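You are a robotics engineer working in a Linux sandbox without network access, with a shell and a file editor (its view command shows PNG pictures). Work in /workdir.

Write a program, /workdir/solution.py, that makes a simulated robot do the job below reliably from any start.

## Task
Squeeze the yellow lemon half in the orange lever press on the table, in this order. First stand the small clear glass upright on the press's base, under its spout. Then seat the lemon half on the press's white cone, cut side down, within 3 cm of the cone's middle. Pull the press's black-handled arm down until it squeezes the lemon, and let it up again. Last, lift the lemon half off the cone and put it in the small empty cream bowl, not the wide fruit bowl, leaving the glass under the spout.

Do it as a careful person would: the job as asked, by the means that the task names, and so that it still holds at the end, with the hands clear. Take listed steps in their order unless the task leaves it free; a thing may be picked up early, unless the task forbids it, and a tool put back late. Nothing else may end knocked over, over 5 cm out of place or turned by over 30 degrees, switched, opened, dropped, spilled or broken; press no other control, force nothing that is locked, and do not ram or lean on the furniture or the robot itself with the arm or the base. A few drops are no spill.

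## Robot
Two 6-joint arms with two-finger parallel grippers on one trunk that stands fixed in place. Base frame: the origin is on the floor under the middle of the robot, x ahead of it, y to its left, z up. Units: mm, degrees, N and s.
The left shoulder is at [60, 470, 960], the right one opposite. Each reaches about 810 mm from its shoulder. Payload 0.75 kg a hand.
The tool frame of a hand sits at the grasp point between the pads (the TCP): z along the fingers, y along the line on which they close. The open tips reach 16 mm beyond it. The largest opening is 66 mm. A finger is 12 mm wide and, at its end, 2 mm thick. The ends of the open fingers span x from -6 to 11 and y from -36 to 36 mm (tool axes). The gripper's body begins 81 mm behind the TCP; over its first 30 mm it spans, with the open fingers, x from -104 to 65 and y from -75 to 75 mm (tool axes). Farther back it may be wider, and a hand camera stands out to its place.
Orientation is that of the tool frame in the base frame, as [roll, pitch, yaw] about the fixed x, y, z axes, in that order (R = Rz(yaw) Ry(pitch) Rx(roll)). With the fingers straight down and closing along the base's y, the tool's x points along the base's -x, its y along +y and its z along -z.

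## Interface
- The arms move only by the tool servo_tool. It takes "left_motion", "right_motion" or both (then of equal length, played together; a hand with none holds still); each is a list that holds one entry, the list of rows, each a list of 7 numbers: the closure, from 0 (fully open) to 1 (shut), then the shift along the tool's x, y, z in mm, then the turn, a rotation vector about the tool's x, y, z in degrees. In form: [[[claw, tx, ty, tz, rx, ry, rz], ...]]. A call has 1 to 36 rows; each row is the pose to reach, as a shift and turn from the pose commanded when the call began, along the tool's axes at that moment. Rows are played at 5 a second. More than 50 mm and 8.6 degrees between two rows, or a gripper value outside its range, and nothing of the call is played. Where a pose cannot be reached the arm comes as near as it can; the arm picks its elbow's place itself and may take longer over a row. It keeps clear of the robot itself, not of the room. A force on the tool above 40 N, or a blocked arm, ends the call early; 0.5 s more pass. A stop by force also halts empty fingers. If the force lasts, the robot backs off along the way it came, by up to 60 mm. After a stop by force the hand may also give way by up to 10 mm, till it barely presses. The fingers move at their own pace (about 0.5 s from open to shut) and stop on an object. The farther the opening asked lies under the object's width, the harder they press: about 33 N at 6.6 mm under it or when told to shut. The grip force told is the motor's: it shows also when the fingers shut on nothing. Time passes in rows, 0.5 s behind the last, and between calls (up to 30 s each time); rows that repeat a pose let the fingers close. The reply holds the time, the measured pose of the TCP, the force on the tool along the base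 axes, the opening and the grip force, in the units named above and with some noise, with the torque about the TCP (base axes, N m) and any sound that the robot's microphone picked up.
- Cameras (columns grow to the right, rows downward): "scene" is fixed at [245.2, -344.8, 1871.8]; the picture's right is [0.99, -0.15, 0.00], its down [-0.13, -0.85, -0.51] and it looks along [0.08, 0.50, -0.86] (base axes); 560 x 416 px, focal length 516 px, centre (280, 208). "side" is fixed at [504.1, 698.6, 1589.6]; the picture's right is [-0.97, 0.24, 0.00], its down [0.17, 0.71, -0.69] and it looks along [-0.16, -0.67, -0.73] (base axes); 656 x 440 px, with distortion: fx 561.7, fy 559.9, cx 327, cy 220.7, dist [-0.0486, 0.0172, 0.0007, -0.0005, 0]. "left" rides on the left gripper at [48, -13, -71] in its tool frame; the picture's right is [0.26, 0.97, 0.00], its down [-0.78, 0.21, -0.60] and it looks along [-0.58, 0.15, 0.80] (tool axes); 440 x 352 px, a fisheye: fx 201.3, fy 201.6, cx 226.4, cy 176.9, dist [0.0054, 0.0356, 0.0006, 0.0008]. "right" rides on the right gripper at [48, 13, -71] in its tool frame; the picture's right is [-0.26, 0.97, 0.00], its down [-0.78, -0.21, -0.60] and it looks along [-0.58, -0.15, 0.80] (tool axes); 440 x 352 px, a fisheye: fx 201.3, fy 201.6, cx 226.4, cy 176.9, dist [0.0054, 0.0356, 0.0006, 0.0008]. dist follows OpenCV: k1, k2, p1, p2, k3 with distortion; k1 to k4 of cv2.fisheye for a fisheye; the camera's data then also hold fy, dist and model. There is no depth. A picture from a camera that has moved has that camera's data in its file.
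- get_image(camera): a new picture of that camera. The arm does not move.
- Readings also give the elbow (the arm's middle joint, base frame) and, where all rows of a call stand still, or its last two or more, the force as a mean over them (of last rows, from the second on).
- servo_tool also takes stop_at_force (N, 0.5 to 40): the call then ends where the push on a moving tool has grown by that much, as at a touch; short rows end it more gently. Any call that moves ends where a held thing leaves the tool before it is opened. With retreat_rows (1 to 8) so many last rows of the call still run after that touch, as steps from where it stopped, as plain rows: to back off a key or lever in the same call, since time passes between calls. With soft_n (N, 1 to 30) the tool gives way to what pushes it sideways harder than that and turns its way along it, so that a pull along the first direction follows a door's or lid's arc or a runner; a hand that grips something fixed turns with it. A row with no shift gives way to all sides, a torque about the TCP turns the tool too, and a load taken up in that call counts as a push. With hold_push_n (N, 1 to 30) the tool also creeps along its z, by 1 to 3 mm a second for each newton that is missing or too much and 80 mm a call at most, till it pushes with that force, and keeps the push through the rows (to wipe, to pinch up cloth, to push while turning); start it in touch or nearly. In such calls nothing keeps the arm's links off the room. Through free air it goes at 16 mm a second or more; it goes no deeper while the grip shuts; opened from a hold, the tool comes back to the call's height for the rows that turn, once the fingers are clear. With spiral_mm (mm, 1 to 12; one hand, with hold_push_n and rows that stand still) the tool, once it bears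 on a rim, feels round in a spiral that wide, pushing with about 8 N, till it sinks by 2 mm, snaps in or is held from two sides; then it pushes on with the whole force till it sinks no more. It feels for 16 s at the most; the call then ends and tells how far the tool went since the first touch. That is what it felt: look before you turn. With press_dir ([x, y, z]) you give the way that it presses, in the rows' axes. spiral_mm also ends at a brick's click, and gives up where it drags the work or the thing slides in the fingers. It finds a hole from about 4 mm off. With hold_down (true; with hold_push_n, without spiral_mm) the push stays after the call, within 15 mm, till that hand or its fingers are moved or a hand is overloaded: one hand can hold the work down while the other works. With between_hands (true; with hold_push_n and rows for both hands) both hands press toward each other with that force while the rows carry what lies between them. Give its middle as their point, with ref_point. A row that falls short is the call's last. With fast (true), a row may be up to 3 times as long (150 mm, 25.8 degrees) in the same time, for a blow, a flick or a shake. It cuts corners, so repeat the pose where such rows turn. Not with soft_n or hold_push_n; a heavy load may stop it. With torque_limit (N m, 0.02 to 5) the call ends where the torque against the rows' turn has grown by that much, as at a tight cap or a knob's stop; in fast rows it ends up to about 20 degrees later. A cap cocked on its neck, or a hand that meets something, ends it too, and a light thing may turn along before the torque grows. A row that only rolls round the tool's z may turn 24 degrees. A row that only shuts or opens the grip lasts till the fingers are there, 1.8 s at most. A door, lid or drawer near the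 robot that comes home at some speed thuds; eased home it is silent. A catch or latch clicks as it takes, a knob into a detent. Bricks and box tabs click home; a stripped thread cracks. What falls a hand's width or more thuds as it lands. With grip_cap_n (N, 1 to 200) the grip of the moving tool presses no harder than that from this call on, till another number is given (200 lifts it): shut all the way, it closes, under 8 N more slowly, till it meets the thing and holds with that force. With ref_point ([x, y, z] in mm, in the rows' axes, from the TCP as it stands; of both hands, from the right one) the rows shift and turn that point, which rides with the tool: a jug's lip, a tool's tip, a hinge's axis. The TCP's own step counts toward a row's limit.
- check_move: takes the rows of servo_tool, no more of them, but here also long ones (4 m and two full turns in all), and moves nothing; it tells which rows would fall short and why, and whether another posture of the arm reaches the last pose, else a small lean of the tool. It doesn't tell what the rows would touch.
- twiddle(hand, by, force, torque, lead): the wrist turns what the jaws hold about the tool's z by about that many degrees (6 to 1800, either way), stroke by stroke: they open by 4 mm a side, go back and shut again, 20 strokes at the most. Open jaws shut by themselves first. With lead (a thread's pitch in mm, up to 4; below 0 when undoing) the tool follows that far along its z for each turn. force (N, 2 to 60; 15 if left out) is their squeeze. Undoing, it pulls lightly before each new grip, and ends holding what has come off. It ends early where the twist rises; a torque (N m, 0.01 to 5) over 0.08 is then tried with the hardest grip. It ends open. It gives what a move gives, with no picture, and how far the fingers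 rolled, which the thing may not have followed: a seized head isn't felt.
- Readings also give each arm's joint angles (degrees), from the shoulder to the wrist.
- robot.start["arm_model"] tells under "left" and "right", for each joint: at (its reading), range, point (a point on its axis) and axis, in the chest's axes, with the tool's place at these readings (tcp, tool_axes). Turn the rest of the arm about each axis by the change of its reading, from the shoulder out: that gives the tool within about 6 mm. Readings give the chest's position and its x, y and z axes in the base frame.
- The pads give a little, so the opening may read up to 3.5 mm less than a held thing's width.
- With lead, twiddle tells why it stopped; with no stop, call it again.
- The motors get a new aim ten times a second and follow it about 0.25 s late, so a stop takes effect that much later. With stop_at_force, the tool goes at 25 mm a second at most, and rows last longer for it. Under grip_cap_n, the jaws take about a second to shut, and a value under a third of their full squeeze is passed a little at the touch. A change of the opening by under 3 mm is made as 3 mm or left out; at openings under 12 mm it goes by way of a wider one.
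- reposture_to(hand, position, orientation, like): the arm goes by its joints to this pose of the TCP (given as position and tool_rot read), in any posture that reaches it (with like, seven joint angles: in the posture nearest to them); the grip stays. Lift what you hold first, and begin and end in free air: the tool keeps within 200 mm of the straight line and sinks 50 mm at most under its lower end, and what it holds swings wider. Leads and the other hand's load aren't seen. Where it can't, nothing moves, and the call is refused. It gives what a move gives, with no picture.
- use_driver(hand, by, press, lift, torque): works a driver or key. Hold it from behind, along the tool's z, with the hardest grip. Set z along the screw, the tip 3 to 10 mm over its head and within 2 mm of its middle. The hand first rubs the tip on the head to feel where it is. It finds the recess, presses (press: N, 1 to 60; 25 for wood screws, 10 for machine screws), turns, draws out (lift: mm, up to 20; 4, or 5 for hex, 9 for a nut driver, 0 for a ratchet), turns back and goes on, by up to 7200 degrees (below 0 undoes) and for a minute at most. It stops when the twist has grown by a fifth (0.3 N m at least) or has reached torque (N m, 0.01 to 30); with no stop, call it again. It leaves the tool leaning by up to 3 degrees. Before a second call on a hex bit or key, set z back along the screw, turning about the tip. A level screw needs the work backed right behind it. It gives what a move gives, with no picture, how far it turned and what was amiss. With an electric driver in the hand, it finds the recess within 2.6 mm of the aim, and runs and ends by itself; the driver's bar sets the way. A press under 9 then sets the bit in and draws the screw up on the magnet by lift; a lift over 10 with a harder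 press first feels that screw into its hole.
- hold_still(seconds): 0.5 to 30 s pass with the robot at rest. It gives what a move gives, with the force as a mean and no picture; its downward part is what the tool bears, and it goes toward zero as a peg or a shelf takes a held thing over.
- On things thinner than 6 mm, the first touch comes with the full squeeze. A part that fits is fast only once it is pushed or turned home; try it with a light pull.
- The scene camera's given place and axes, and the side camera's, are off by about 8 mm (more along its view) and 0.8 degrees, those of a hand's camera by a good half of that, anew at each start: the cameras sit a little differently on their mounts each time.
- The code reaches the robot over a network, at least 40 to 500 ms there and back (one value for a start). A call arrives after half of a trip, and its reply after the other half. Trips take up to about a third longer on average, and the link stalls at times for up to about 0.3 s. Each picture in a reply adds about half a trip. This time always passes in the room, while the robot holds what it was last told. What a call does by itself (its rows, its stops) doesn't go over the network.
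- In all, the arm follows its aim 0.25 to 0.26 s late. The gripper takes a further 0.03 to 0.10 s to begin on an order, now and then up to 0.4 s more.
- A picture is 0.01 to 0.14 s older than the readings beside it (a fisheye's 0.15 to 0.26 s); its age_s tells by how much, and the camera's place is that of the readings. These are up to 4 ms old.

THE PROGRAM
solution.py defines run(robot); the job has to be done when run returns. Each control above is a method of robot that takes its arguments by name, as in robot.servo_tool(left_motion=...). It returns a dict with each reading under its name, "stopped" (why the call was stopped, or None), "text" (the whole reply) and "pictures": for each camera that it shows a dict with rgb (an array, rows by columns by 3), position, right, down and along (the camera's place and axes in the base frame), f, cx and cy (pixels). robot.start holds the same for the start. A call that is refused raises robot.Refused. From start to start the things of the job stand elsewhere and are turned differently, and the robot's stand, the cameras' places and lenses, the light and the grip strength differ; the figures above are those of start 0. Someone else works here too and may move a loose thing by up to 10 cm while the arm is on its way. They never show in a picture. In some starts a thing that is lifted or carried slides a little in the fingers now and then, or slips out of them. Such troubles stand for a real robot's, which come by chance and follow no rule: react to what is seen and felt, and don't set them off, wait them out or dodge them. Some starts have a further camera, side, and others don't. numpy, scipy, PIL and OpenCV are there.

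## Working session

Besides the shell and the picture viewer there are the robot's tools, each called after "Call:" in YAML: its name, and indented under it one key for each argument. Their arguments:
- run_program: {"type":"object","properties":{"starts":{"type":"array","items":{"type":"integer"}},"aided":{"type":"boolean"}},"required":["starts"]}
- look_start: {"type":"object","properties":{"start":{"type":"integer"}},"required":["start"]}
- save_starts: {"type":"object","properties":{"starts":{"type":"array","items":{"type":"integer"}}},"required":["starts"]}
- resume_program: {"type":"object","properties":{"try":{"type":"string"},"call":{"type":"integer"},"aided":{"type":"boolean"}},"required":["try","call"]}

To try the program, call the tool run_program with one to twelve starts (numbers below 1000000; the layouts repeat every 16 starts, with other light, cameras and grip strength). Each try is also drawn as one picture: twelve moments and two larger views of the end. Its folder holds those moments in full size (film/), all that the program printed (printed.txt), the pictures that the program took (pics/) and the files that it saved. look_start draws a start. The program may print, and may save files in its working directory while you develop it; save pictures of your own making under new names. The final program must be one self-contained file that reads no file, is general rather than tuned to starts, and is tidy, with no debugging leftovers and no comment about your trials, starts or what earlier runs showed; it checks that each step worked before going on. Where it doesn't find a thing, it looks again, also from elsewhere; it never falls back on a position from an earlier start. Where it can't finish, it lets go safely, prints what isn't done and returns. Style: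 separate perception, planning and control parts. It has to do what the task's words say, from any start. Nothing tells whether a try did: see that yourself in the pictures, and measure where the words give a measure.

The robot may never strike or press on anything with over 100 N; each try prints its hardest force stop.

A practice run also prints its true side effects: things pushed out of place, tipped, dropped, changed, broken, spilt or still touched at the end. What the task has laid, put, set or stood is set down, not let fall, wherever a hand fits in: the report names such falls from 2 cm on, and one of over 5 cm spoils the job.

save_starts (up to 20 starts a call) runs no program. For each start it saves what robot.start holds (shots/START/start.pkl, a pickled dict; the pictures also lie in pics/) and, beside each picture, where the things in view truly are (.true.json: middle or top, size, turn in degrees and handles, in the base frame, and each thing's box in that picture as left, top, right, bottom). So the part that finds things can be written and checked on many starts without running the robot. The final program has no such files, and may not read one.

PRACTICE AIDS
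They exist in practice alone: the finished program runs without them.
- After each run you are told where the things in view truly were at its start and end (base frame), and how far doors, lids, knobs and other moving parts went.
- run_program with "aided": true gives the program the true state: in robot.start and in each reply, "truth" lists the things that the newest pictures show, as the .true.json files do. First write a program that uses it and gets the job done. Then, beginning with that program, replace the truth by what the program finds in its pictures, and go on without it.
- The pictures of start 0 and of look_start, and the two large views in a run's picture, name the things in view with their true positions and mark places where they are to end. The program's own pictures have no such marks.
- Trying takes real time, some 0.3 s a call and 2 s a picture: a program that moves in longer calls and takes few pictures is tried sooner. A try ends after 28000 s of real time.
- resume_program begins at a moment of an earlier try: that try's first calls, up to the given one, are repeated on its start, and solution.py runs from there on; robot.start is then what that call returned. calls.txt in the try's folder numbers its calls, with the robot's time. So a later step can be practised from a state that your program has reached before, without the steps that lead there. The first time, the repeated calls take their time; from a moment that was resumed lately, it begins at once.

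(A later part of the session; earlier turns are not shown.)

```bash
cd /workdir && cat dev/sab.py dev/dbg.py dev/sh.sh
```

```text
# development only: drops the lemon once before and once after the squeeze, to practise the recovery
_travel = Arm.travel; _DROPS = []
def _sab_pose(self, layout, phase):
    rng = np.random.default_rng(int(abs(layout.press.position[0] * 1000)) % 100000 + phase)
    spots = [s for s in layout.free_spots if Room(layout, ('table', 'lemon')).distances(s.position[None] + 15 * UP)[0] > 45 and np.linalg.norm((s.position - self.kinematics.shoulder)[:2]) < 650 and layout.from_edge(s.position) > 65]
    spots.sort(key=lambda s: s.distance(layout.stand)); room, points = self._room_and_points(layout)
    for k in rng.permutation(min(len(spots), 25)):
        for _ in range(12):
            axes = tool_axes(azimuth_of(spots[k].position - self.kinematics.shoulder) + rng.uniform(-50, 50), rng.uniform(70, 90)) @ turn([0, 0, rng.choice([-1, 1]) * rng.uniform(130, 180)])
            pose = Pose(spots[k].position + rng.uniform(100, 140) * UP, axes)
            if pose.then(self.lemon).lean > 112 and self.reach.merit([pose], room, points) > 0.6 and self.reach.free_way(self.joints, pose, room, points, self.lemon.position) is not None: return pose
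def _travel2(self, goal, layout):
    import traceback
    phase = any(f.name == 'bowl_lemon' for f in traceback.extract_stack())
    if self.lemon is not None and phase not in _DROPS:
        _DROPS.append(phase); pose = _sab_pose(self, layout, phase)
        if pose is not None:
            D('SABOTAGE', pose.position); _travel(self, pose, layout)
            self.closure = 0.0; self._send([self.aim] * 4); self.closure = 1.0; self._send([self.aim] * 4)
            raise Trouble('sabotage')
    _travel(self, goal, layout)
Arm.travel = _travel2


# ---------------------------------------------------------------- development only
import pickle, time as _time, traceback as _tb, builtins as _bi
np.set_printoptions(precision=1, suppress=True, linewidth=220)
LOG = []; TXT = []; SPY = []
def D(*a): TXT.append(' '.join(map(str, a)))
def print(*a, **k):
    D('PRINT', *a); _bi.print(*a, **k)
    import sys
    if sys.exc_info()[0] and not issubclass(sys.exc_info()[0], Trouble): D(_tb.format_exc())
def _flush():
    pickle.dump(LOG, open('log.pkl', 'wb')); open('dbg.txt', 'w').write('\n'.join(TXT) + '\n')
def _rec(self, f):
    cam, o = self.scene(f.values)
    if LOG: LOG[-1].setdefault('fits', []).append((cam.project(o.points).astype(np.float32), f.shown, f.matched, f.values))
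    return f
_solve = EdgeFitter.solve; _refine = EdgeFitter.refine
EdgeFitter.solve = lambda self, *a, **k: _rec(self, _solve(self, *a, **k))
def _refine2(self, v, exact=False):
    f = _refine(self, v, exact)
    if exact and LOG:
        if np.any(v) and LOG[-1].get('fits'): LOG[-1]['coarse'] = LOG[-1]['fits'].pop()
        _rec(self, f)
    return f
EdgeFitter.refine = _refine2
def _cnt():
    f = LOG[-1]['fits'][-1]; return f'{f[2].sum()}/{f[1].sum()}'
class Spy:
    def __init__(s, r): s.r = r; s.start = r.start; s.Refused = r.Refused; s.truth = {}; s.n = 0; s.last = r.start; s._t(r.start); SPY.append(s)
    def _t(s, rep):
        tr = rep.get('truth'); s.fresh = set()
        for t in (tr['things'] if isinstance(tr, dict) else tr) if tr else []: s.truth[t['name']] = t; s.fresh.add(t['name'])
    def servo_tool(s, **k):
        rep = s.r.servo_tool(**k); s.n += 1; s.last = rep
        h = 'left' if 'left_motion' in k else 'right'
        LOG.append(dict(n=s.n, kind='move', args=k, read={a: b for a, b in rep.items() if a not in ('pictures', 'truth')}))
        extra = ' '.join(l for l in rep['text'].split('\n') if not l.startswith(('left_', 'right_', 'chest', 'clock', 'left joints', 'right joints')))
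        who = [f.name for f in _tb.extract_stack() if f.name not in ('_send', 'follow', 'servo_tool')][-2:]
        D(f"  #{s.n} t={rep['clock']} {h[0]} {'.'.join(who)} r{len(k[h+'_motion'][0])} p={rep[h+'_position']} F={rep[h+'_wrist_force']} w={rep[h+'_grip_width']} gf={rep[h+'_grip_force']}", ('STOP ' + str(rep['stopped'])) if rep['stopped'] else '', ('EXTRA ' + extra[:200]) if extra.strip() else '')
        return rep
    def get_image(s, **k):
        rep = s.r.get_image(**k); s.n += 1; s._t(rep)
        LOG.append(dict(n=s.n, kind='pic', cam=k['camera'], pic=rep['pictures'][k['camera']], truth=dict(s.truth), fresh=set(s.fresh), read={a: b for a, b in s.last.items() if a not in ('pictures', 'truth', 'text')}))
        if k['camera'] not in ('left', 'right'): D(f"  #{s.n} picture {k['camera']}")
        return rep
    def __getattr__(s, a): return getattr(s.r, a)
def _true_press():
    T = SPY[0].truth
    if 'citrus press arm' not in T or 'juice spout stand' not in T: return None
    pv = np.array(T['citrus press arm']['pivot'][:2]); st = np.array(T['juice spout stand']['top'][:2]); u = unit(pv - st)
    return Pose(np.r_[(pv - 82 * u + st + 117 * u) / 2, 745.], turn(azimuth_of(u) * UP))
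_N = dict(glass=('juice glass', 45), lemon=('lemon half', 18), bowl=('dessert bowl', 25.7))
def _vs(view, name, p):
    P = _true_press(); n, h = _N[name]; t = SPY[0].truth.get(n)
    if P is None or t is None: return ''
    s = f"| true{'' if n in SPY[0].fresh else '(old)'} {t['centre']} tilt {t['tilt']}"
    if p is not None: s += f" err {P.then(view.press.inverse()).outward(p.outward(h * UP)) - t['centre']}"
    return s
_hv = HandView.__init__
def _hv2(self, eye, picture, opening, press, lemon):
    LOG[-1]['state'] = dict(nudge=eye.nudge.copy(), offsets=eye.offsets.copy(), cov=eye.covariance.copy(), shifts=list(eye.mount_shifts), fixed=eye.fixed_at, opening=opening, press=(press.position, press.axes), given=(eye.given_mount.position, eye.given_mount.axes), lemon=lemon and (lemon.position, lemon.axes))
    e0 = copy.copy(eye); e0.nudge = eye.nudge.copy()
    _hv(self, eye, picture, opening, press, lemon); T = SPY[0].truth; LOG[-1]['tool'] = (self.tool.position, self.tool.axes)
    D(f"  #{LOG[-1]['n']} view press={self.sees_press} {_cnt()} new={e0.pose(self.joints).nudge_to(self.tool)} tool={self.tool.position}", *([f"G{T['juice glass']['centre']}/{T['juice glass']['tilt']}"] if opening < 15 and 'juice glass' in T else []))
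HandView.__init__ = _hv2
_loc = HandView.locate
def _loc2(self, name, place, *a, **k):
    r = _loc(self, name, place, *a, **k)
    D(f"     locate {name} {_cnt()} shift={LOG[-1]['fits'][-1][3]} -> {r and r.position}", _vs(self, name, r)); return r
HandView.locate = _loc2
_lp = HandView.lemon_pose
def _lp2(self, guesses, *a, **k):
    n = len(LOG[-1].get('fits', [])); r = _lp(self, guesses, *a, **k); fw = forward_of(self.tool); lf = np.cross(UP, fw)
    if len(guesses) > 1: LOG[-1]['fits'][n:] = LOG[-1]['fits'][-1:]
    o = ''
    if r is not None:
        d = r.outward(LEMON_MIDDLE) - self.press.outward(CONE_TOP * UP + LEMON_MIDDLE)
        o = f"held {self.tool.inward(r.position)} lean f/l {np.degrees(np.arcsin([r.axes[:,2] @ fw, r.axes[:,2] @ lf]))} vs cone f/l/u {np.array([d @ fw, d @ lf, d[2]])}"
        LOG[-1]['lemon'] = (r.position, r.axes, fw)
    D(f"     lemon_pose x{len(guesses)} {_cnt()}", o or 'None', _vs(self, 'lemon', r)); return r
HandView.lemon_pose = _lp2
_ct = HandView.cone_top
def _ct2(self):
    r = _ct(self); fw = forward_of(self.tool); d = LOG[-1]['fits'][-1][3]; LOG[-1]['cone'] = r
    D(f"     cone_top {_cnt()} f/l/u {np.array([d @ fw, d @ np.cross(UP, fw), d[2]])}", 'None' if r is None else ''); return r
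HandView.cone_top = _ct2
def _wrap_plan(n):
    f = globals()[n]
    def g(*a, **k):
        r = f(*a, **k)
        if sum(x.name == 'g' for x in _tb.extract_stack()) == 1: D(f"PLAN {n} {r.merit:.2f}", *([f"tilt {r.grasp.tilt:.0f} y {r.grasp.tool.position[1]:.0f} az {r.azimuth:.0f}"] if r.grasp else []))
        return r
    globals()[n] = g
for _n in ('plan_glass_pick', 'plan_glass_carry', 'plan_lemon_pick', 'plan_lemon_seat', 'plan_lemon_lay', 'plan_lever'): _wrap_plan(_n)
def _wrap_step(c, n):
    f = getattr(c, n)
    def h(self, *a, **k):
        D('STEP', n, *[x for x in a if isinstance(x, str)]); LOG and LOG[-1].setdefault('steps', []).append(n)
        r = f(self, *a, **k); L = self.layout
        D('END', n, r, *([f'{x} {getattr(L, x) and getattr(L, x).position}' for x in ('press', 'glass', 'lemon', 'bowl')] if L else [])); return r
    h.__name__ = n; setattr(c, n, h)
for _n in ('look_around', 'stand_glass', 'seat_lemon', 'squeeze_lemon', 'bowl_lemon', '_shift_lemon', 'keep_glass_under_spout'): _wrap_step(Job, _n)
_wrap_step(Lookout, 'find_again'); _wrap_step(Handling, '_stroke')
_run = run
def run(robot):
    try: _run(Spy(robot))
    except Exception: D(_tb.format_exc()); raise
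    finally: _flush(); _bi.print('cpu', round(_time.process_time()), 'calls', len(LOG))
#!/bin/sh
# short log: sh.sh RUN [from-pattern]
cut -c1-${W:-185} /workdir/runs/$1/dbg.txt | sed -n "/${2:-#}/,\$p" | grep -v -E "view press|travel|^END" | sed 's/vs cone f.l.u \[[^]]*\]//; s/ F=\[[^,]*, [^,]*,/ Fz=[/' | awk '/^PLAN/{last=$0; next} {if(last){print last; last=""} print}'
```

Call:
run_program:
  starts: [433,434,435,437,440,442,445,447]
  aided: true

```text
start 433: the program ran to its end; ended at 466 s after 163 calls; force stops 0; side effects: none; picture: runs/036_start433/film.png
truly, at the start (base frame, mm): juice glass middle [481.0, 16.0, 790.0], turned -41.0 degrees; juice spout stand top [423.0, 150.0, 760.0], turned -90.0 degrees; lemon half middle [307.0, -32.0, 763.0], turned -4.0 degrees; citrus press middle [501.0, 150.0, 858.0], turned -90.0 degrees; citrus press arm middle [578.0, 150.0, 1098.0], turned to -0.0 degrees (shut 0.0, open 78.0); dessert bowl middle [385.0, 321.0, 771.0], turned -103.0 degrees; carrot baby food jar lid middle [380.0, 560.0, 808.0], turned -90.0 degrees; carrot baby food jar middle [380.0, 560.0, 778.0], turned -90.0 degrees; toddler spoon middle [380.0, 450.0, 748.0], turned 102.0 degrees
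truly, at the end (base frame, mm): juice glass middle [421.0, 138.0, 806.0], turned -70.0 degrees; juice spout stand top [423.0, 150.0, 760.0], turned -90.0 degrees; lemon half middle [381.0, 326.0, 770.0], turned -143.0 degrees; citrus press middle [501.0, 150.0, 858.0], turned -90.0 degrees; citrus press arm middle [578.0, 150.0, 1098.0], turned to -0.0 degrees (shut 0.0, open 78.0); dessert bowl middle [385.0, 321.0, 771.0], turned -103.0 degrees; carrot baby food jar lid middle [380.0, 560.0, 808.0], turned -90.0 degrees; carrot baby food jar middle [380.0, 560.0, 778.0], turned -90.0 degrees; toddler spoon middle [380.0, 450.0, 748.0], turned 102.0 degrees
truly, parts that move: citrus press arm turns from 0 (shut) to 78 (open) degrees: -0 at the start, -0 to 63 on the way, -0 at the end; reamer cone slides from 0 (shut) to 4 (open) mm: -0 at the start, -0 to 4 on the way, -0 at the end; left table drawer slides from 0 (shut) to 260 (open) mm: 0 at the start, 0 to 0 on the way, 0 at the end; right table drawer slides from 0 (shut) to 260 (open) mm: 0 at the start, 0 to 0 on the way, 0 at the end; high chair tray slides from 0 (shut) to 80 (open) mm: 0 at the start, 0 to 0 on the way, 0 at the end; nook window sash slides from 0 (shut) to 470 (open) mm: -0 at the start, -0 to -0 on the way, -0 at the end
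seat_lemon: sabotage
seat_lemon: the lemon lies otherwise than planned
bowl_lemon: sabotage
bowl_lemon: the lemon lies otherwise than planned
cpu 82 calls 163

start 434: the program ran to its end; ended at 397 s after 171 calls; force stops 0; side effects: none; picture: runs/036_start434/film.png
truly, at the start (base frame, mm): juice glass middle [482.0, -9.0, 790.0], turned -99.0 degrees; juice spout stand top [486.0, 142.0, 760.0], turned -86.0 degrees; lemon half middle [293.0, 13.0, 763.0], turned 100.0 degrees; citrus press middle [564.0, 148.0, 858.0], turned -86.0 degrees; citrus press arm middle [641.0, 153.0, 1098.0], turned to -0.0 degrees (shut 0.0, open 78.0); dessert bowl middle [411.0, 324.0, 771.0], turned 29.0 degrees; carrot baby food jar lid middle [380.0, 560.0, 808.0], turned -90.0 degrees; carrot baby food jar middle [380.0, 560.0, 778.0], turned -90.0 degrees; toddler spoon middle [380.0, 450.0, 748.0], turned 102.0 degrees
truly, at the end (base frame, mm): juice glass middle [484.0, 145.0, 806.0], turned -86.0 degrees; juice spout stand top [486.0, 142.0, 760.0], turned -86.0 degrees; lemon half middle [400.0, 325.0, 770.0], turned -128.0 degrees; citrus press middle [564.0, 148.0, 858.0], turned -86.0 degrees; citrus press arm middle [641.0, 153.0, 1098.0], turned to -0.0 degrees (shut 0.0, open 78.0); dessert bowl middle [411.0, 324.0, 771.0], turned 29.0 degrees; carrot baby food jar lid middle [380.0, 560.0, 808.0], turned -90.0 degrees; carrot baby food jar middle [380.0, 560.0, 778.0], turned -90.0 degrees; toddler spoon middle [380.0, 450.0, 748.0], turned 102.0 degrees
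truly, parts that move: citrus press arm turns from 0 (shut) to 78 (open) degrees: -0 at the start, -0 to 63 on the way, -0 at the end; reamer cone slides from 0 (shut) to 4 (open) mm: -0 at the start, -0 to 4 on the way, -0 at the end; nook window sash slides from 0 (shut) to 470 (open) mm: -0 at the start, -0 to -0 on the way, -0 at the end
seat_lemon: sabotage
seat_lemon: the lemon lies otherwise than planned
bowl_lemon: sabotage
bowl_lemon: the lemon lies otherwise than planned
bowl_lemon: the lemon lies otherwise than planned
cpu 69 calls 171

start 435: the program ran to its end; ended at 456 s after 165 calls; force stops 0; side effects: none; picture: runs/036_start435/film.png
truly, at the start (base frame, mm): juice glass middle [430.0, 1.0, 790.0], turned 94.0 degrees; juice spout stand top [440.0, 128.0, 760.0], turned -92.0 degrees; lemon half middle [291.0, 23.0, 763.0], turned 55.0 degrees; citrus press middle [518.0, 126.0, 858.0], turned -92.0 degrees; citrus press arm middle [595.0, 123.0, 1098.0], turned to -0.0 degrees (shut 0.0, open 78.0); dessert bowl middle [376.0, 316.0, 771.0], turned -19.0 degrees; carrot baby food jar lid middle [380.0, 560.0, 808.0], turned -90.0 degrees; carrot baby food jar middle [380.0, 560.0, 778.0], turned -90.0 degrees; toddler spoon middle [380.0, 450.0, 748.0], turned 102.0 degrees
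truly, at the end (base frame, mm): juice glass middle [439.0, 131.0, 806.0], turned 108.0 degrees; juice spout stand top [440.0, 128.0, 760.0], turned -92.0 degrees; lemon half middle [371.0, 319.0, 770.0], turned 156.0 degrees; citrus press middle [518.0, 126.0, 858.0], turned -92.0 degrees; citrus press arm middle [595.0, 123.0, 1098.0], turned to -0.0 degrees (shut 0.0, open 78.0); dessert bowl middle [376.0, 316.0, 771.0], turned -19.0 degrees; carrot baby food jar lid middle [380.0, 560.0, 808.0], turned -90.0 degrees; carrot baby food jar middle [380.0, 560.0, 778.0], turned -90.0 degrees; toddler spoon middle [380.0, 450.0, 748.0], turned 102.0 degrees
truly, parts that move: citrus press arm turns from 0 (shut) to 78 (open) degrees: -0 at the start, -0 to 62.9 on the way, -0 at the end; reamer cone slides from 0 (shut) to 4 (open) mm: -0 at the start, -0 to 4 on the way, -0 at the end; left table drawer slides from 0 (shut) to 260 (open) mm: 0 at the start, 0 to 0 on the way, 0 at the end; nook window sash slides from 0 (shut) to 470 (open) mm: -0 at the start, -0 to -0 on the way, -0 at the end
seat_lemon: sabotage
seat_lemon: the lemon lies otherwise than planned
bowl_lemon: sabotage
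bowl_lemon: the lemon lies otherwise than planned
cpu 92 calls 165

start 437: the program ran to its end; ended at 1282 s after 472 calls; force stops 0; side effects: none; picture: runs/036_start437/film.png
truly, at the start (base frame, mm): juice glass middle [463.0, -63.0, 790.0], turned -57.0 degrees; juice spout stand top [423.0, 100.0, 760.0], turned -90.0 degrees; lemon half middle [284.0, -184.0, 763.0], turned -98.0 degrees; citrus press middle [501.0, 100.0, 858.0], turned -90.0 degrees; citrus press arm middle [578.0, 100.0, 1098.0], turned to -0.0 degrees (shut 0.0, open 78.0); dessert bowl middle [450.0, 264.0, 771.0], turned -163.0 degrees; carrot baby food jar lid middle [380.0, 510.0, 808.0], turned -90.0 degrees; carrot baby food jar middle [380.0, 510.0, 778.0], turned -90.0 degrees; toddler spoon middle [380.0, 400.0, 748.0], turned 102.0 degrees; letter block middle [380.0, -290.0, 765.0], turned 90.0 degrees
truly, at the end (base frame, mm): juice glass middle [414.0, 98.0, 806.0], turned -66.0 degrees; juice spout stand top [423.0, 100.0, 760.0], turned -90.0 degrees; lemon half middle [317.0, 224.0, 763.0], turned 53.0 degrees; citrus press middle [501.0, 100.0, 858.0], turned -90.0 degrees; citrus press arm middle [578.0, 100.0, 1098.0], turned to -0.0 degrees (shut 0.0, open 78.0); dessert bowl middle [450.0, 264.0, 771.0], turned -163.0 degrees; carrot baby food jar lid middle [380.0, 510.0, 808.0], turned -90.0 degrees; carrot baby food jar middle [380.0, 510.0, 778.0], turned -90.0 degrees; toddler spoon middle [380.0, 400.0, 748.0], turned 102.0 degrees; letter block middle [380.0, -290.0, 765.0], turned 90.0 degrees
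truly, parts that move: citrus press arm turns from 0 (shut) to 78 (open) degrees: -0 at the start, -0 to 63 on the way, -0 at the end; reamer cone slides from 0 (shut) to 4 (open) mm: -0 at the start, -0 to 4 on the way, -0 at the end; right table drawer slides from 0 (shut) to 260 (open) mm: 0 at the start, 0 to 0 on the way, 0 at the end; left table drawer slides from 0 (shut) to 260 (open) mm: 0 at the start, 0 to 0 on the way, 0 at the end; nook window sash slides from 0 (shut) to 470 (open) mm: -0 at the start, -0 to -0 on the way, -0 at the end
seat_lemon: the lemon lies otherwise than planned
bowl_lemon: sabotage
bowl_lemon: the lemon was not found
bowl_lemon: the lemon is not where it was
bowl_lemon: the left hand cannot get at the lemon
bowl_lemon: the lemon is not where it was
bowl_lemon: the left hand cannot get at the lemon
bowl_lemon: the lemon is not where it was
bowl_lemon: the left hand cannot get at the lemon
bowl_lemon: the lemon is not where it was
bowl_lemon: the lemon is not where it was
bowl_lemon: the lemon is not where it was
bowl_lemon: the left hand cannot get at the lemon
bowl_lemon: the lemon is not where it was
bowl_lemon: the left hand cannot get at the lemon
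bowl_lemon: the lemon is not where it was
bowl_lemon: the lemon is not where it was
bowl_lemon: the lemon is not where it was
bowl_lemon: the lemon is not where it was
bowl_lemon: the left hand cannot get at the lemon
bowl_lemon: the lemon is not where it was
Not done: put the lemon half in the small bowl; leave the glass under the spout (the lemon is not where it was).
cpu 328 calls 472

start 440: the program ran to its end; ended at 441 s after 185 calls; force stops 0; side effects: none; picture: runs/036_start440/film.png
truly, at the start (base frame, mm): juice glass middle [441.0, -23.0, 790.0], turned -22.0 degrees; juice spout stand top [423.0, 150.0, 760.0], turned -90.0 degrees; lemon half middle [339.0, -33.0, 763.0], turned -77.0 degrees; citrus press middle [501.0, 150.0, 858.0], turned -90.0 degrees; citrus press arm middle [578.0, 150.0, 1098.0], turned to -0.0 degrees (shut 0.0, open 78.0); dessert bowl middle [440.0, 315.0, 771.0], turned -70.0 degrees; carrot baby food jar lid middle [380.0, 560.0, 808.0], turned -90.0 degrees; carrot baby food jar middle [380.0, 560.0, 778.0], turned -90.0 degrees; toddler spoon middle [380.0, 450.0, 748.0], turned 102.0 degrees
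truly, at the end (base frame, mm): juice glass middle [415.0, 148.0, 806.0], turned -20.0 degrees; juice spout stand top [423.0, 150.0, 760.0], turned -90.0 degrees; lemon half middle [434.0, 318.0, 770.0], turned -90.0 degrees; citrus press middle [501.0, 150.0, 858.0], turned -90.0 degrees; citrus press arm middle [578.0, 150.0, 1098.0], turned to -0.0 degrees (shut 0.0, open 78.0); dessert bowl middle [440.0, 315.0, 771.0], turned -70.0 degrees; carrot baby food jar lid middle [380.0, 560.0, 808.0], turned -90.0 degrees; carrot baby food jar middle [380.0, 560.0, 778.0], turned -90.0 degrees; toddler spoon middle [380.0, 450.0, 748.0], turned 102.0 degrees
truly, parts that move: citrus press arm turns from 0 (shut) to 78 (open) degrees: -0 at the start, -0 to 62.9 on the way, -0 at the end; reamer cone slides from 0 (shut) to 4 (open) mm: -0 at the start, -0 to 4 on the way, -0 at the end; right table drawer slides from 0 (shut) to 260 (open) mm: 0 at the start, 0 to 0 on the way, 0 at the end; left table drawer slides from 0 (shut) to 260 (open) mm: 0 at the start, 0 to 0 on the way, 0 at the end; nook window sash slides from 0 (shut) to 470 (open) mm: -0 at the start, -0 to -0 on the way, -0 at the end
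stand_glass: the glass lies otherwise than planned
seat_lemon: sabotage
seat_lemon: the lemon lies otherwise than planned
bowl_lemon: sabotage
bowl_lemon: the lemon lies otherwise than planned
bowl_lemon: the lemon lies otherwise than planned
bowl_lemon: the lemon lies otherwise than planned
cpu 109 calls 185

start 442: the program ran to its end; ended at 408 s after 167 calls; force stops 0; side effects: none; picture: runs/036_start442/film.png
truly, at the start (base frame, mm): juice glass middle [475.0, -80.0, 790.0], turned 96.0 degrees; juice spout stand top [484.0, 133.0, 760.0], turned -84.0 degrees; lemon half middle [326.0, 20.0, 763.0], turned 163.0 degrees; citrus press middle [561.0, 141.0, 858.0], turned -84.0 degrees; citrus press arm middle [637.0, 149.0, 1098.0], turned to -0.0 degrees (shut 0.0, open 78.0); dessert bowl middle [475.0, 334.0, 771.0], turned -94.0 degrees; carrot baby food jar lid middle [380.0, 560.0, 808.0], turned -90.0 degrees; carrot baby food jar middle [380.0, 560.0, 778.0], turned -90.0 degrees; toddler spoon middle [380.0, 450.0, 748.0], turned 102.0 degrees
truly, at the end (base frame, mm): juice glass middle [489.0, 136.0, 806.0], turned 142.0 degrees; juice spout stand top [483.0, 133.0, 760.0], turned -84.0 degrees; lemon half middle [468.0, 336.0, 770.0], turned -130.0 degrees; citrus press middle [561.0, 141.0, 858.0], turned -84.0 degrees; citrus press arm middle [637.0, 149.0, 1098.0], turned to -0.0 degrees (shut 0.0, open 78.0); dessert bowl middle [475.0, 334.0, 771.0], turned -94.0 degrees; carrot baby food jar lid middle [380.0, 560.0, 808.0], turned -90.0 degrees; carrot baby food jar middle [380.0, 560.0, 778.0], turned -90.0 degrees; toddler spoon middle [380.0, 450.0, 748.0], turned 102.0 degrees
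truly, parts that move: citrus press arm turns from 0 (shut) to 78 (open) degrees: -0 at the start, -0 to 62.8 on the way, -0 at the end; reamer cone slides from 0 (shut) to 4 (open) mm: -0 at the start, -0 to 4 on the way, -0 at the end; high chair tray slides from 0 (shut) to 80 (open) mm: 0 at the start, 0 to 0 on the way, 0 at the end; nook window sash slides from 0 (shut) to 470 (open) mm: -0 at the start, -0 to -0 on the way, -0 at the end
seat_lemon: sabotage
seat_lemon: the lemon lies otherwise than planned
bowl_lemon: sabotage
bowl_lemon: the lemon lies otherwise than planned
cpu 81 calls 167

start 445: the program ran to its end; ended at 506 s after 206 calls; force stops 0; side effects: none; picture: runs/036_start445/film.png
truly, at the start (base frame, mm): juice glass middle [463.0, 0.0, 790.0], turned -158.0 degrees; juice spout stand top [423.0, 150.0, 760.0], turned -90.0 degrees; lemon half middle [286.0, 29.0, 763.0], turned 90.0 degrees; citrus press middle [501.0, 150.0, 858.0], turned -90.0 degrees; citrus press arm middle [578.0, 150.0, 1098.0], turned to -0.0 degrees (shut 0.0, open 78.0); dessert bowl middle [436.0, 313.0, 771.0], turned 179.0 degrees; carrot baby food jar lid middle [380.0, 560.0, 808.0], turned -90.0 degrees; carrot baby food jar middle [380.0, 560.0, 778.0], turned -90.0 degrees; toddler spoon middle [380.0, 450.0, 748.0], turned 102.0 degrees
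truly, at the end (base frame, mm): juice glass middle [422.0, 152.0, 806.0], turned -139.0 degrees; juice spout stand top [423.0, 150.0, 760.0], turned -90.0 degrees; lemon half middle [437.0, 317.0, 770.0], turned 132.0 degrees; citrus press middle [501.0, 150.0, 858.0], turned -90.0 degrees; citrus press arm middle [578.0, 150.0, 1098.0], turned to -0.0 degrees (shut 0.0, open 78.0); dessert bowl middle [436.0, 313.0, 771.0], turned 179.0 degrees; carrot baby food jar lid middle [380.0, 560.0, 808.0], turned -90.0 degrees; carrot baby food jar middle [380.0, 560.0, 778.0], turned -90.0 degrees; toddler spoon middle [380.0, 450.0, 748.0], turned 102.0 degrees
truly, parts that move: citrus press arm turns from 0 (shut) to 78 (open) degrees: -0 at the start, -0 to 63.3 on the way, -0 at the end; reamer cone slides from 0 (shut) to 4 (open) mm: -0 at the start, -0 to 4 on the way, -0 at the end; high chair tray slides from 0 (shut) to 80 (open) mm: 0 at the start, 0 to 0 on the way, 0 at the end; left table drawer slides from 0 (shut) to 260 (open) mm: 0 at the start, 0 to 0 on the way, 0 at the end; nook window sash slides from 0 (shut) to 470 (open) mm: -0 at the start, -0 to -0 on the way, -0 at the end; right table drawer slides from 0 (shut) to 260 (open) mm: 0 at the start, 0 to 0 on the way, 0 at the end
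seat_lemon: sabotage
seat_lemon: the lemon lies otherwise than planned
seat_lemon: the left arm was stopped: stopped in row 7 (left hand): the held thing left the tool; the commanded pose is now the measured one
bowl_lemon: sabotage
bowl_lemon: the lemon lies otherwise than planned
bowl_lemon: the lemon lies otherwise than planned
bowl_lemon: the lemon lies otherwise than planned
bowl_lemon: the lemon lies otherwise than planned
bowl_lemon: the lemon lies otherwise than planned
bowl_lemon: the lemon lies otherwise than planned
bowl_lemon: the lemon lies otherwise than planned
cpu 135 calls 206

start 447: the program ran to its end; ended at 409 s after 161 calls; force stops 0; side effects: none; picture: runs/036_start447/film.png
truly, at the start (base frame, mm): juice glass middle [487.0, -65.0, 790.0], turned 1.0 degrees; juice spout stand top [423.0, 150.0, 760.0], turned -90.0 degrees; lemon half middle [291.0, 87.0, 763.0], turned 125.0 degrees; citrus press middle [501.0, 150.0, 858.0], turned -90.0 degrees; citrus press arm middle [578.0, 150.0, 1098.0], turned to -0.0 degrees (shut 0.0, open 78.0); dessert bowl middle [360.0, 308.0, 771.0], turned -79.0 degrees; carrot baby food jar lid middle [380.0, 560.0, 808.0], turned -90.0 degrees; carrot baby food jar middle [380.0, 560.0, 778.0], turned -90.0 degrees; toddler spoon middle [380.0, 450.0, 748.0], turned 102.0 degrees
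truly, at the end (base frame, mm): juice glass middle [420.0, 148.0, 806.0], turned 10.0 degrees; juice spout stand top [423.0, 150.0, 760.0], turned -90.0 degrees; lemon half middle [360.0, 308.0, 770.0], turned -3.0 degrees; citrus press middle [501.0, 150.0, 858.0], turned -90.0 degrees; citrus press arm middle [578.0, 150.0, 1098.0], turned to -0.0 degrees (shut 0.0, open 78.0); dessert bowl middle [360.0, 308.0, 771.0], turned -79.0 degrees; carrot baby food jar lid middle [380.0, 560.0, 808.0], turned -90.0 degrees; carrot baby food jar middle [380.0, 560.0, 778.0], turned -90.0 degrees; toddler spoon middle [380.0, 450.0, 748.0], turned 102.0 degrees
truly, parts that move: citrus press arm turns from 0 (shut) to 78 (open) degrees: -0 at the start, -0 to 62.8 on the way, -0 at the end; reamer cone slides from 0 (shut) to 4 (open) mm: -0 at the start, -0 to 4 on the way, -0 at the end; left table drawer slides from 0 (shut) to 260 (open) mm: 0 at the start, 0 to 0 on the way, 0 at the end; right table drawer slides from 0 (shut) to 260 (open) mm: 0 at the start, 0 to 0 on the way, 0 at the end; nook window sash slides from 0 (shut) to 470 (open) mm: -0 at the start, -0 to -0 on the way, -0 at the end
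seat_lemon: sabotage
seat_lemon: the lemon lies otherwise than planned
bowl_lemon: sabotage
bowl_lemon: the lemon lies otherwise than planned
cpu 85 calls 161
```

```bash
cd /workdir && dev/sh.sh 036_start437 SABOTAGE | head -120
```

```text
SABOTAGE [366. 214. 852.]
PRINT bowl_lemon: sabotage
  #110 t=224.5 l _free_hands.grip r6 p=[341.7, 221.2, 851.9] Fz=[ 5.9] w=0.0 gf=0.1  
  #111 t=226.1 l _free_hands.open_to r3 p=[341.6, 221.4, 851.9] Fz=[ 5.9] w=66.0 gf=0.1  
STEP find_again lemon
     lemon_pose x1 3/55 None | true [317.0, 224.0, 763.0] tilt 168
     lemon_pose x24 24/82 None | true [317.0, 224.0, 763.0] tilt 168
  #116 picture scene
  #117 picture side
PRINT bowl_lemon: the lemon was not found
STEP find_again lemon
     lemon_pose x1 4/55 None | true [317.0, 224.0, 763.0] tilt 168
     lemon_pose x24 21/65 None | true [317.0, 224.0, 763.0] tilt 168
  #135 picture scene
  #136 picture side
STEP bowl_lemon
PLAN plan_lemon_pick 0.88 tilt 28 y 0 az 45
     locate lemon 12/55 shift=[-8.2 28.   1.3] -> None | true [317.0, 224.0, 763.0] tilt 168
     lemon_pose x1 15/111 None | true [317.0, 224.0, 763.0] tilt 168
     locate lemon 12/55 shift=[-8.2 28.   1.3] -> None | true [317.0, 224.0, 763.0] tilt 168
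  #153 t=334.3 l see.move r4 p=[292.3, 324.5, 899.4] Fz=[ -10.6] w=66.0 gf=0.1  
     locate lemon 10/54 shift=[ -8.4 -14.1  -2. ] -> None | true [317.0, 224.0, 763.0] tilt 168
     lemon_pose x1 12/87 None | true [317.0, 224.0, 763.0] tilt 168
     locate lemon 10/54 shift=[ -8.4 -14.1  -2. ] -> None | true [317.0, 224.0, 763.0] tilt 168
  #155 t=336.4 l see.move r4 p=[308.1, 340.5, 854.6] Fz=[ 7.3] w=66.0 gf=0.0  
PRINT bowl_lemon: the lemon is not where it was
STEP find_again lemon
     lemon_pose x1 4/55 None | true [317.0, 224.0, 763.0] tilt 168
     lemon_pose x24 23/82 None | true [317.0, 224.0, 763.0] tilt 168
  #159 picture scene
  #160 picture side
STEP bowl_lemon
PLAN plan_lemon_pick -1.00
STEP _shift_lemon
PLAN plan_lemon_pick -1.00
PRINT bowl_lemon: the left hand cannot get at the lemon
STEP find_again lemon
     lemon_pose x1 2/55 None | true [317.0, 224.0, 763.0] tilt 168
     lemon_pose x24 3/56 None | true [317.0, 224.0, 763.0] tilt 168
  #166 picture scene
  #167 picture side
STEP bowl_lemon
PLAN plan_lemon_pick 0.88 tilt 28 y 0 az 40
     locate lemon 9/55 shift=[-11.9 -12.8  -1.7] -> None | true [317.0, 224.0, 763.0] tilt 168
     lemon_pose x1 15/117 None | true [317.0, 224.0, 763.0] tilt 168
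     locate lemon 9/55 shift=[-11.9 -12.8  -1.7] -> None | true [317.0, 224.0, 763.0] tilt 168
  #184 t=421.9 l see.move r4 p=[289.1, 329.8, 896.0] Fz=[ -10.6] w=66.0 gf=0.0  
     locate lemon 9/55 shift=[ -9.8 -10.4  -1.2] -> None | true [317.0, 224.0, 763.0] tilt 168
     lemon_pose x1 16/117 None | true [317.0, 224.0, 763.0] tilt 168
     locate lemon 9/55 shift=[ -9.8 -10.4  -1.2] -> None | true [317.0, 224.0, 763.0] tilt 168
  #186 t=423.9 l see.move r4 p=[307.4, 346.2, 850.2] Fz=[ 7.2] w=66.0 gf=0.0  
PRINT bowl_lemon: the lemon is not where it was
STEP find_again lemon
     lemon_pose x1 3/55 None | true [317.0, 224.0, 763.0] tilt 168
     lemon_pose x24 25/65 None | true [317.0, 224.0, 763.0] tilt 168
  #190 picture scene
  #191 picture side
STEP bowl_lemon
PLAN plan_lemon_pick -1.00
STEP _shift_lemon
PLAN plan_lemon_pick -1.00
PRINT bowl_lemon: the left hand cannot get at the lemon
STEP find_again lemon
     lemon_pose x1 3/55 None | true [317.0, 224.0, 763.0] tilt 168
     lemon_pose x24 22/64 None | true [317.0, 224.0, 763.0] tilt 168
  #202 picture scene
  #203 picture side
STEP bowl_lemon
PLAN plan_lemon_pick 0.88 tilt 28 y 0 az 40
     locate lemon 9/55 shift=[-13.2 -12.9  -1.8] -> None | true [317.0, 224.0, 763.0] tilt 168
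     lemon_pose x1 15/117 None | true [317.0, 224.0, 763.0] tilt 168
     locate lemon 9/55 shift=[-13.2 -12.9  -1.8] -> None | true [317.0, 224.0, 763.0] tilt 168
  #220 t=529.7 l see.move r4 p=[289.4, 328.6, 895.5] Fz=[ -10.4] w=66.0 gf=0.1  
     locate lemon 10/55 shift=[-10.4 -10.8  -1.3] -> None | true [317.0, 224.0, 763.0] tilt 168
     lemon_pose x1 18/117 None | true [317.0, 224.0, 763.0] tilt 168
     locate lemon 10/55 shift=[-10.4 -10.8  -1.3] -> None | true [317.0, 224.0, 763.0] tilt 168
  #222 t=532.1 l see.move r4 p=[306.8, 345.1, 850.6] Fz=[ 8.1] w=66.0 gf=0.1  
PRINT bowl_lemon: the lemon is not where it was
STEP find_again lemon
     lemon_pose x1 3/55 None | true [317.0, 224.0, 763.0] tilt 168
     lemon_pose x24 17/67 None | true [317.0, 224.0, 763.0] tilt 168
  #226 picture scene
  #227 picture side
STEP bowl_lemon
PLAN plan_lemon_pick -1.00
STEP _shift_lemon
PLAN plan_lemon_pick -1.00
PRINT bowl_lemon: the left hand cannot get at the lemon
STEP find_again lemon
     lemon_pose x1 3/56 None | true [317.0, 224.0, 763.0] tilt 168
     lemon_pose x24 17/72 None | true [317.0, 224.0, 763.0] tilt 168
  #233 picture scene
  #234 picture side
STEP bowl_lemon
PLAN plan_lemon_pick 0.88 tilt 28 y 0 az 35
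     locate lemon 9/55 shift=[-13.  -13.1  -2. ] -> None | true [317.0, 224.0, 763.0] tilt 168
     lemon_pose x1 14/117 None | true [317.0, 224.0, 763.0] tilt 168
     locate lemon 9/55 shift=[-13.  -13.1  -2. ] -> None | true [317.0, 224.0, 763.0] tilt 168
  #251 t=623.1 l see.move r4 p=[279.5, 333.6, 893.4] Fz=[ -10.9] w=66.0 gf=0.1  
     locate lemon 9/55 shift=[ -7.8 -10.5  -1.2] -> None | true [317.0, 224.0, 763.0] tilt 168
     lemon_pose x1 17/117 None | true [317.0, 224.0, 763.0] tilt 168
     locate lemon 9/55 shift=[ -7.8 -10.5  -1.2] -> None | true [317.0, 224.0, 763.0] tilt 168
  #253 t=625.1 l see.move r4 p=[297.7, 345.5, 850.2] Fz=[ 6.8] w=66.0 gf=0.0  
PRINT bowl_lemon: the lemon is not where it was
STEP find_again lemon
     lemon_pose x1 3/55 None | true [317.0, 224.0, 763.0] tilt 168
     lemon_pose x24 27/82 None | true [317.0, 224.0, 763.0] tilt 168
  #257 picture scene
  #258 picture side
STEP bowl_lemon
PLAN plan_lemon_pick 0.29 tilt 52 y 0 az 0
     locate lemon 0/56 shift=[0. 0. 0.] -> None | true [317.0, 224.0, 763.0] tilt 168
     lemon_pose x1 2/87 None | true [317.0, 224.0, 763.0] tilt 168
     locate lemon 0/56 shift=[0. 0. 0.] -> None | true [317.0, 224.0, 763.0] tilt 168
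  #264 t=658.5 l see.move r4 p=[687.1, 320.5, 905.0] Fz=[ -9.2] w=66.0 gf=0.0  
     locate lemon 5/46 shift=[-21.3  12.1  -2.3] -> None | true [317.0, 224.0, 763.0] tilt 168
     lemon_pose x1 14/117 None | true [317.0, 224.0, 763.0] tilt 168
     locate lemon 5/46 shift=[-21.3  12.1  -2.3] -> None | true [317.0, 224.0, 763.0] tilt 168
  #266 t=661.0 l see.move r4 p=[709.5, 308.4, 852.7] Fz=[ 8.2] w=66.0 gf=0.0  
PRINT bowl_lemon: the lemon is not where it was
```

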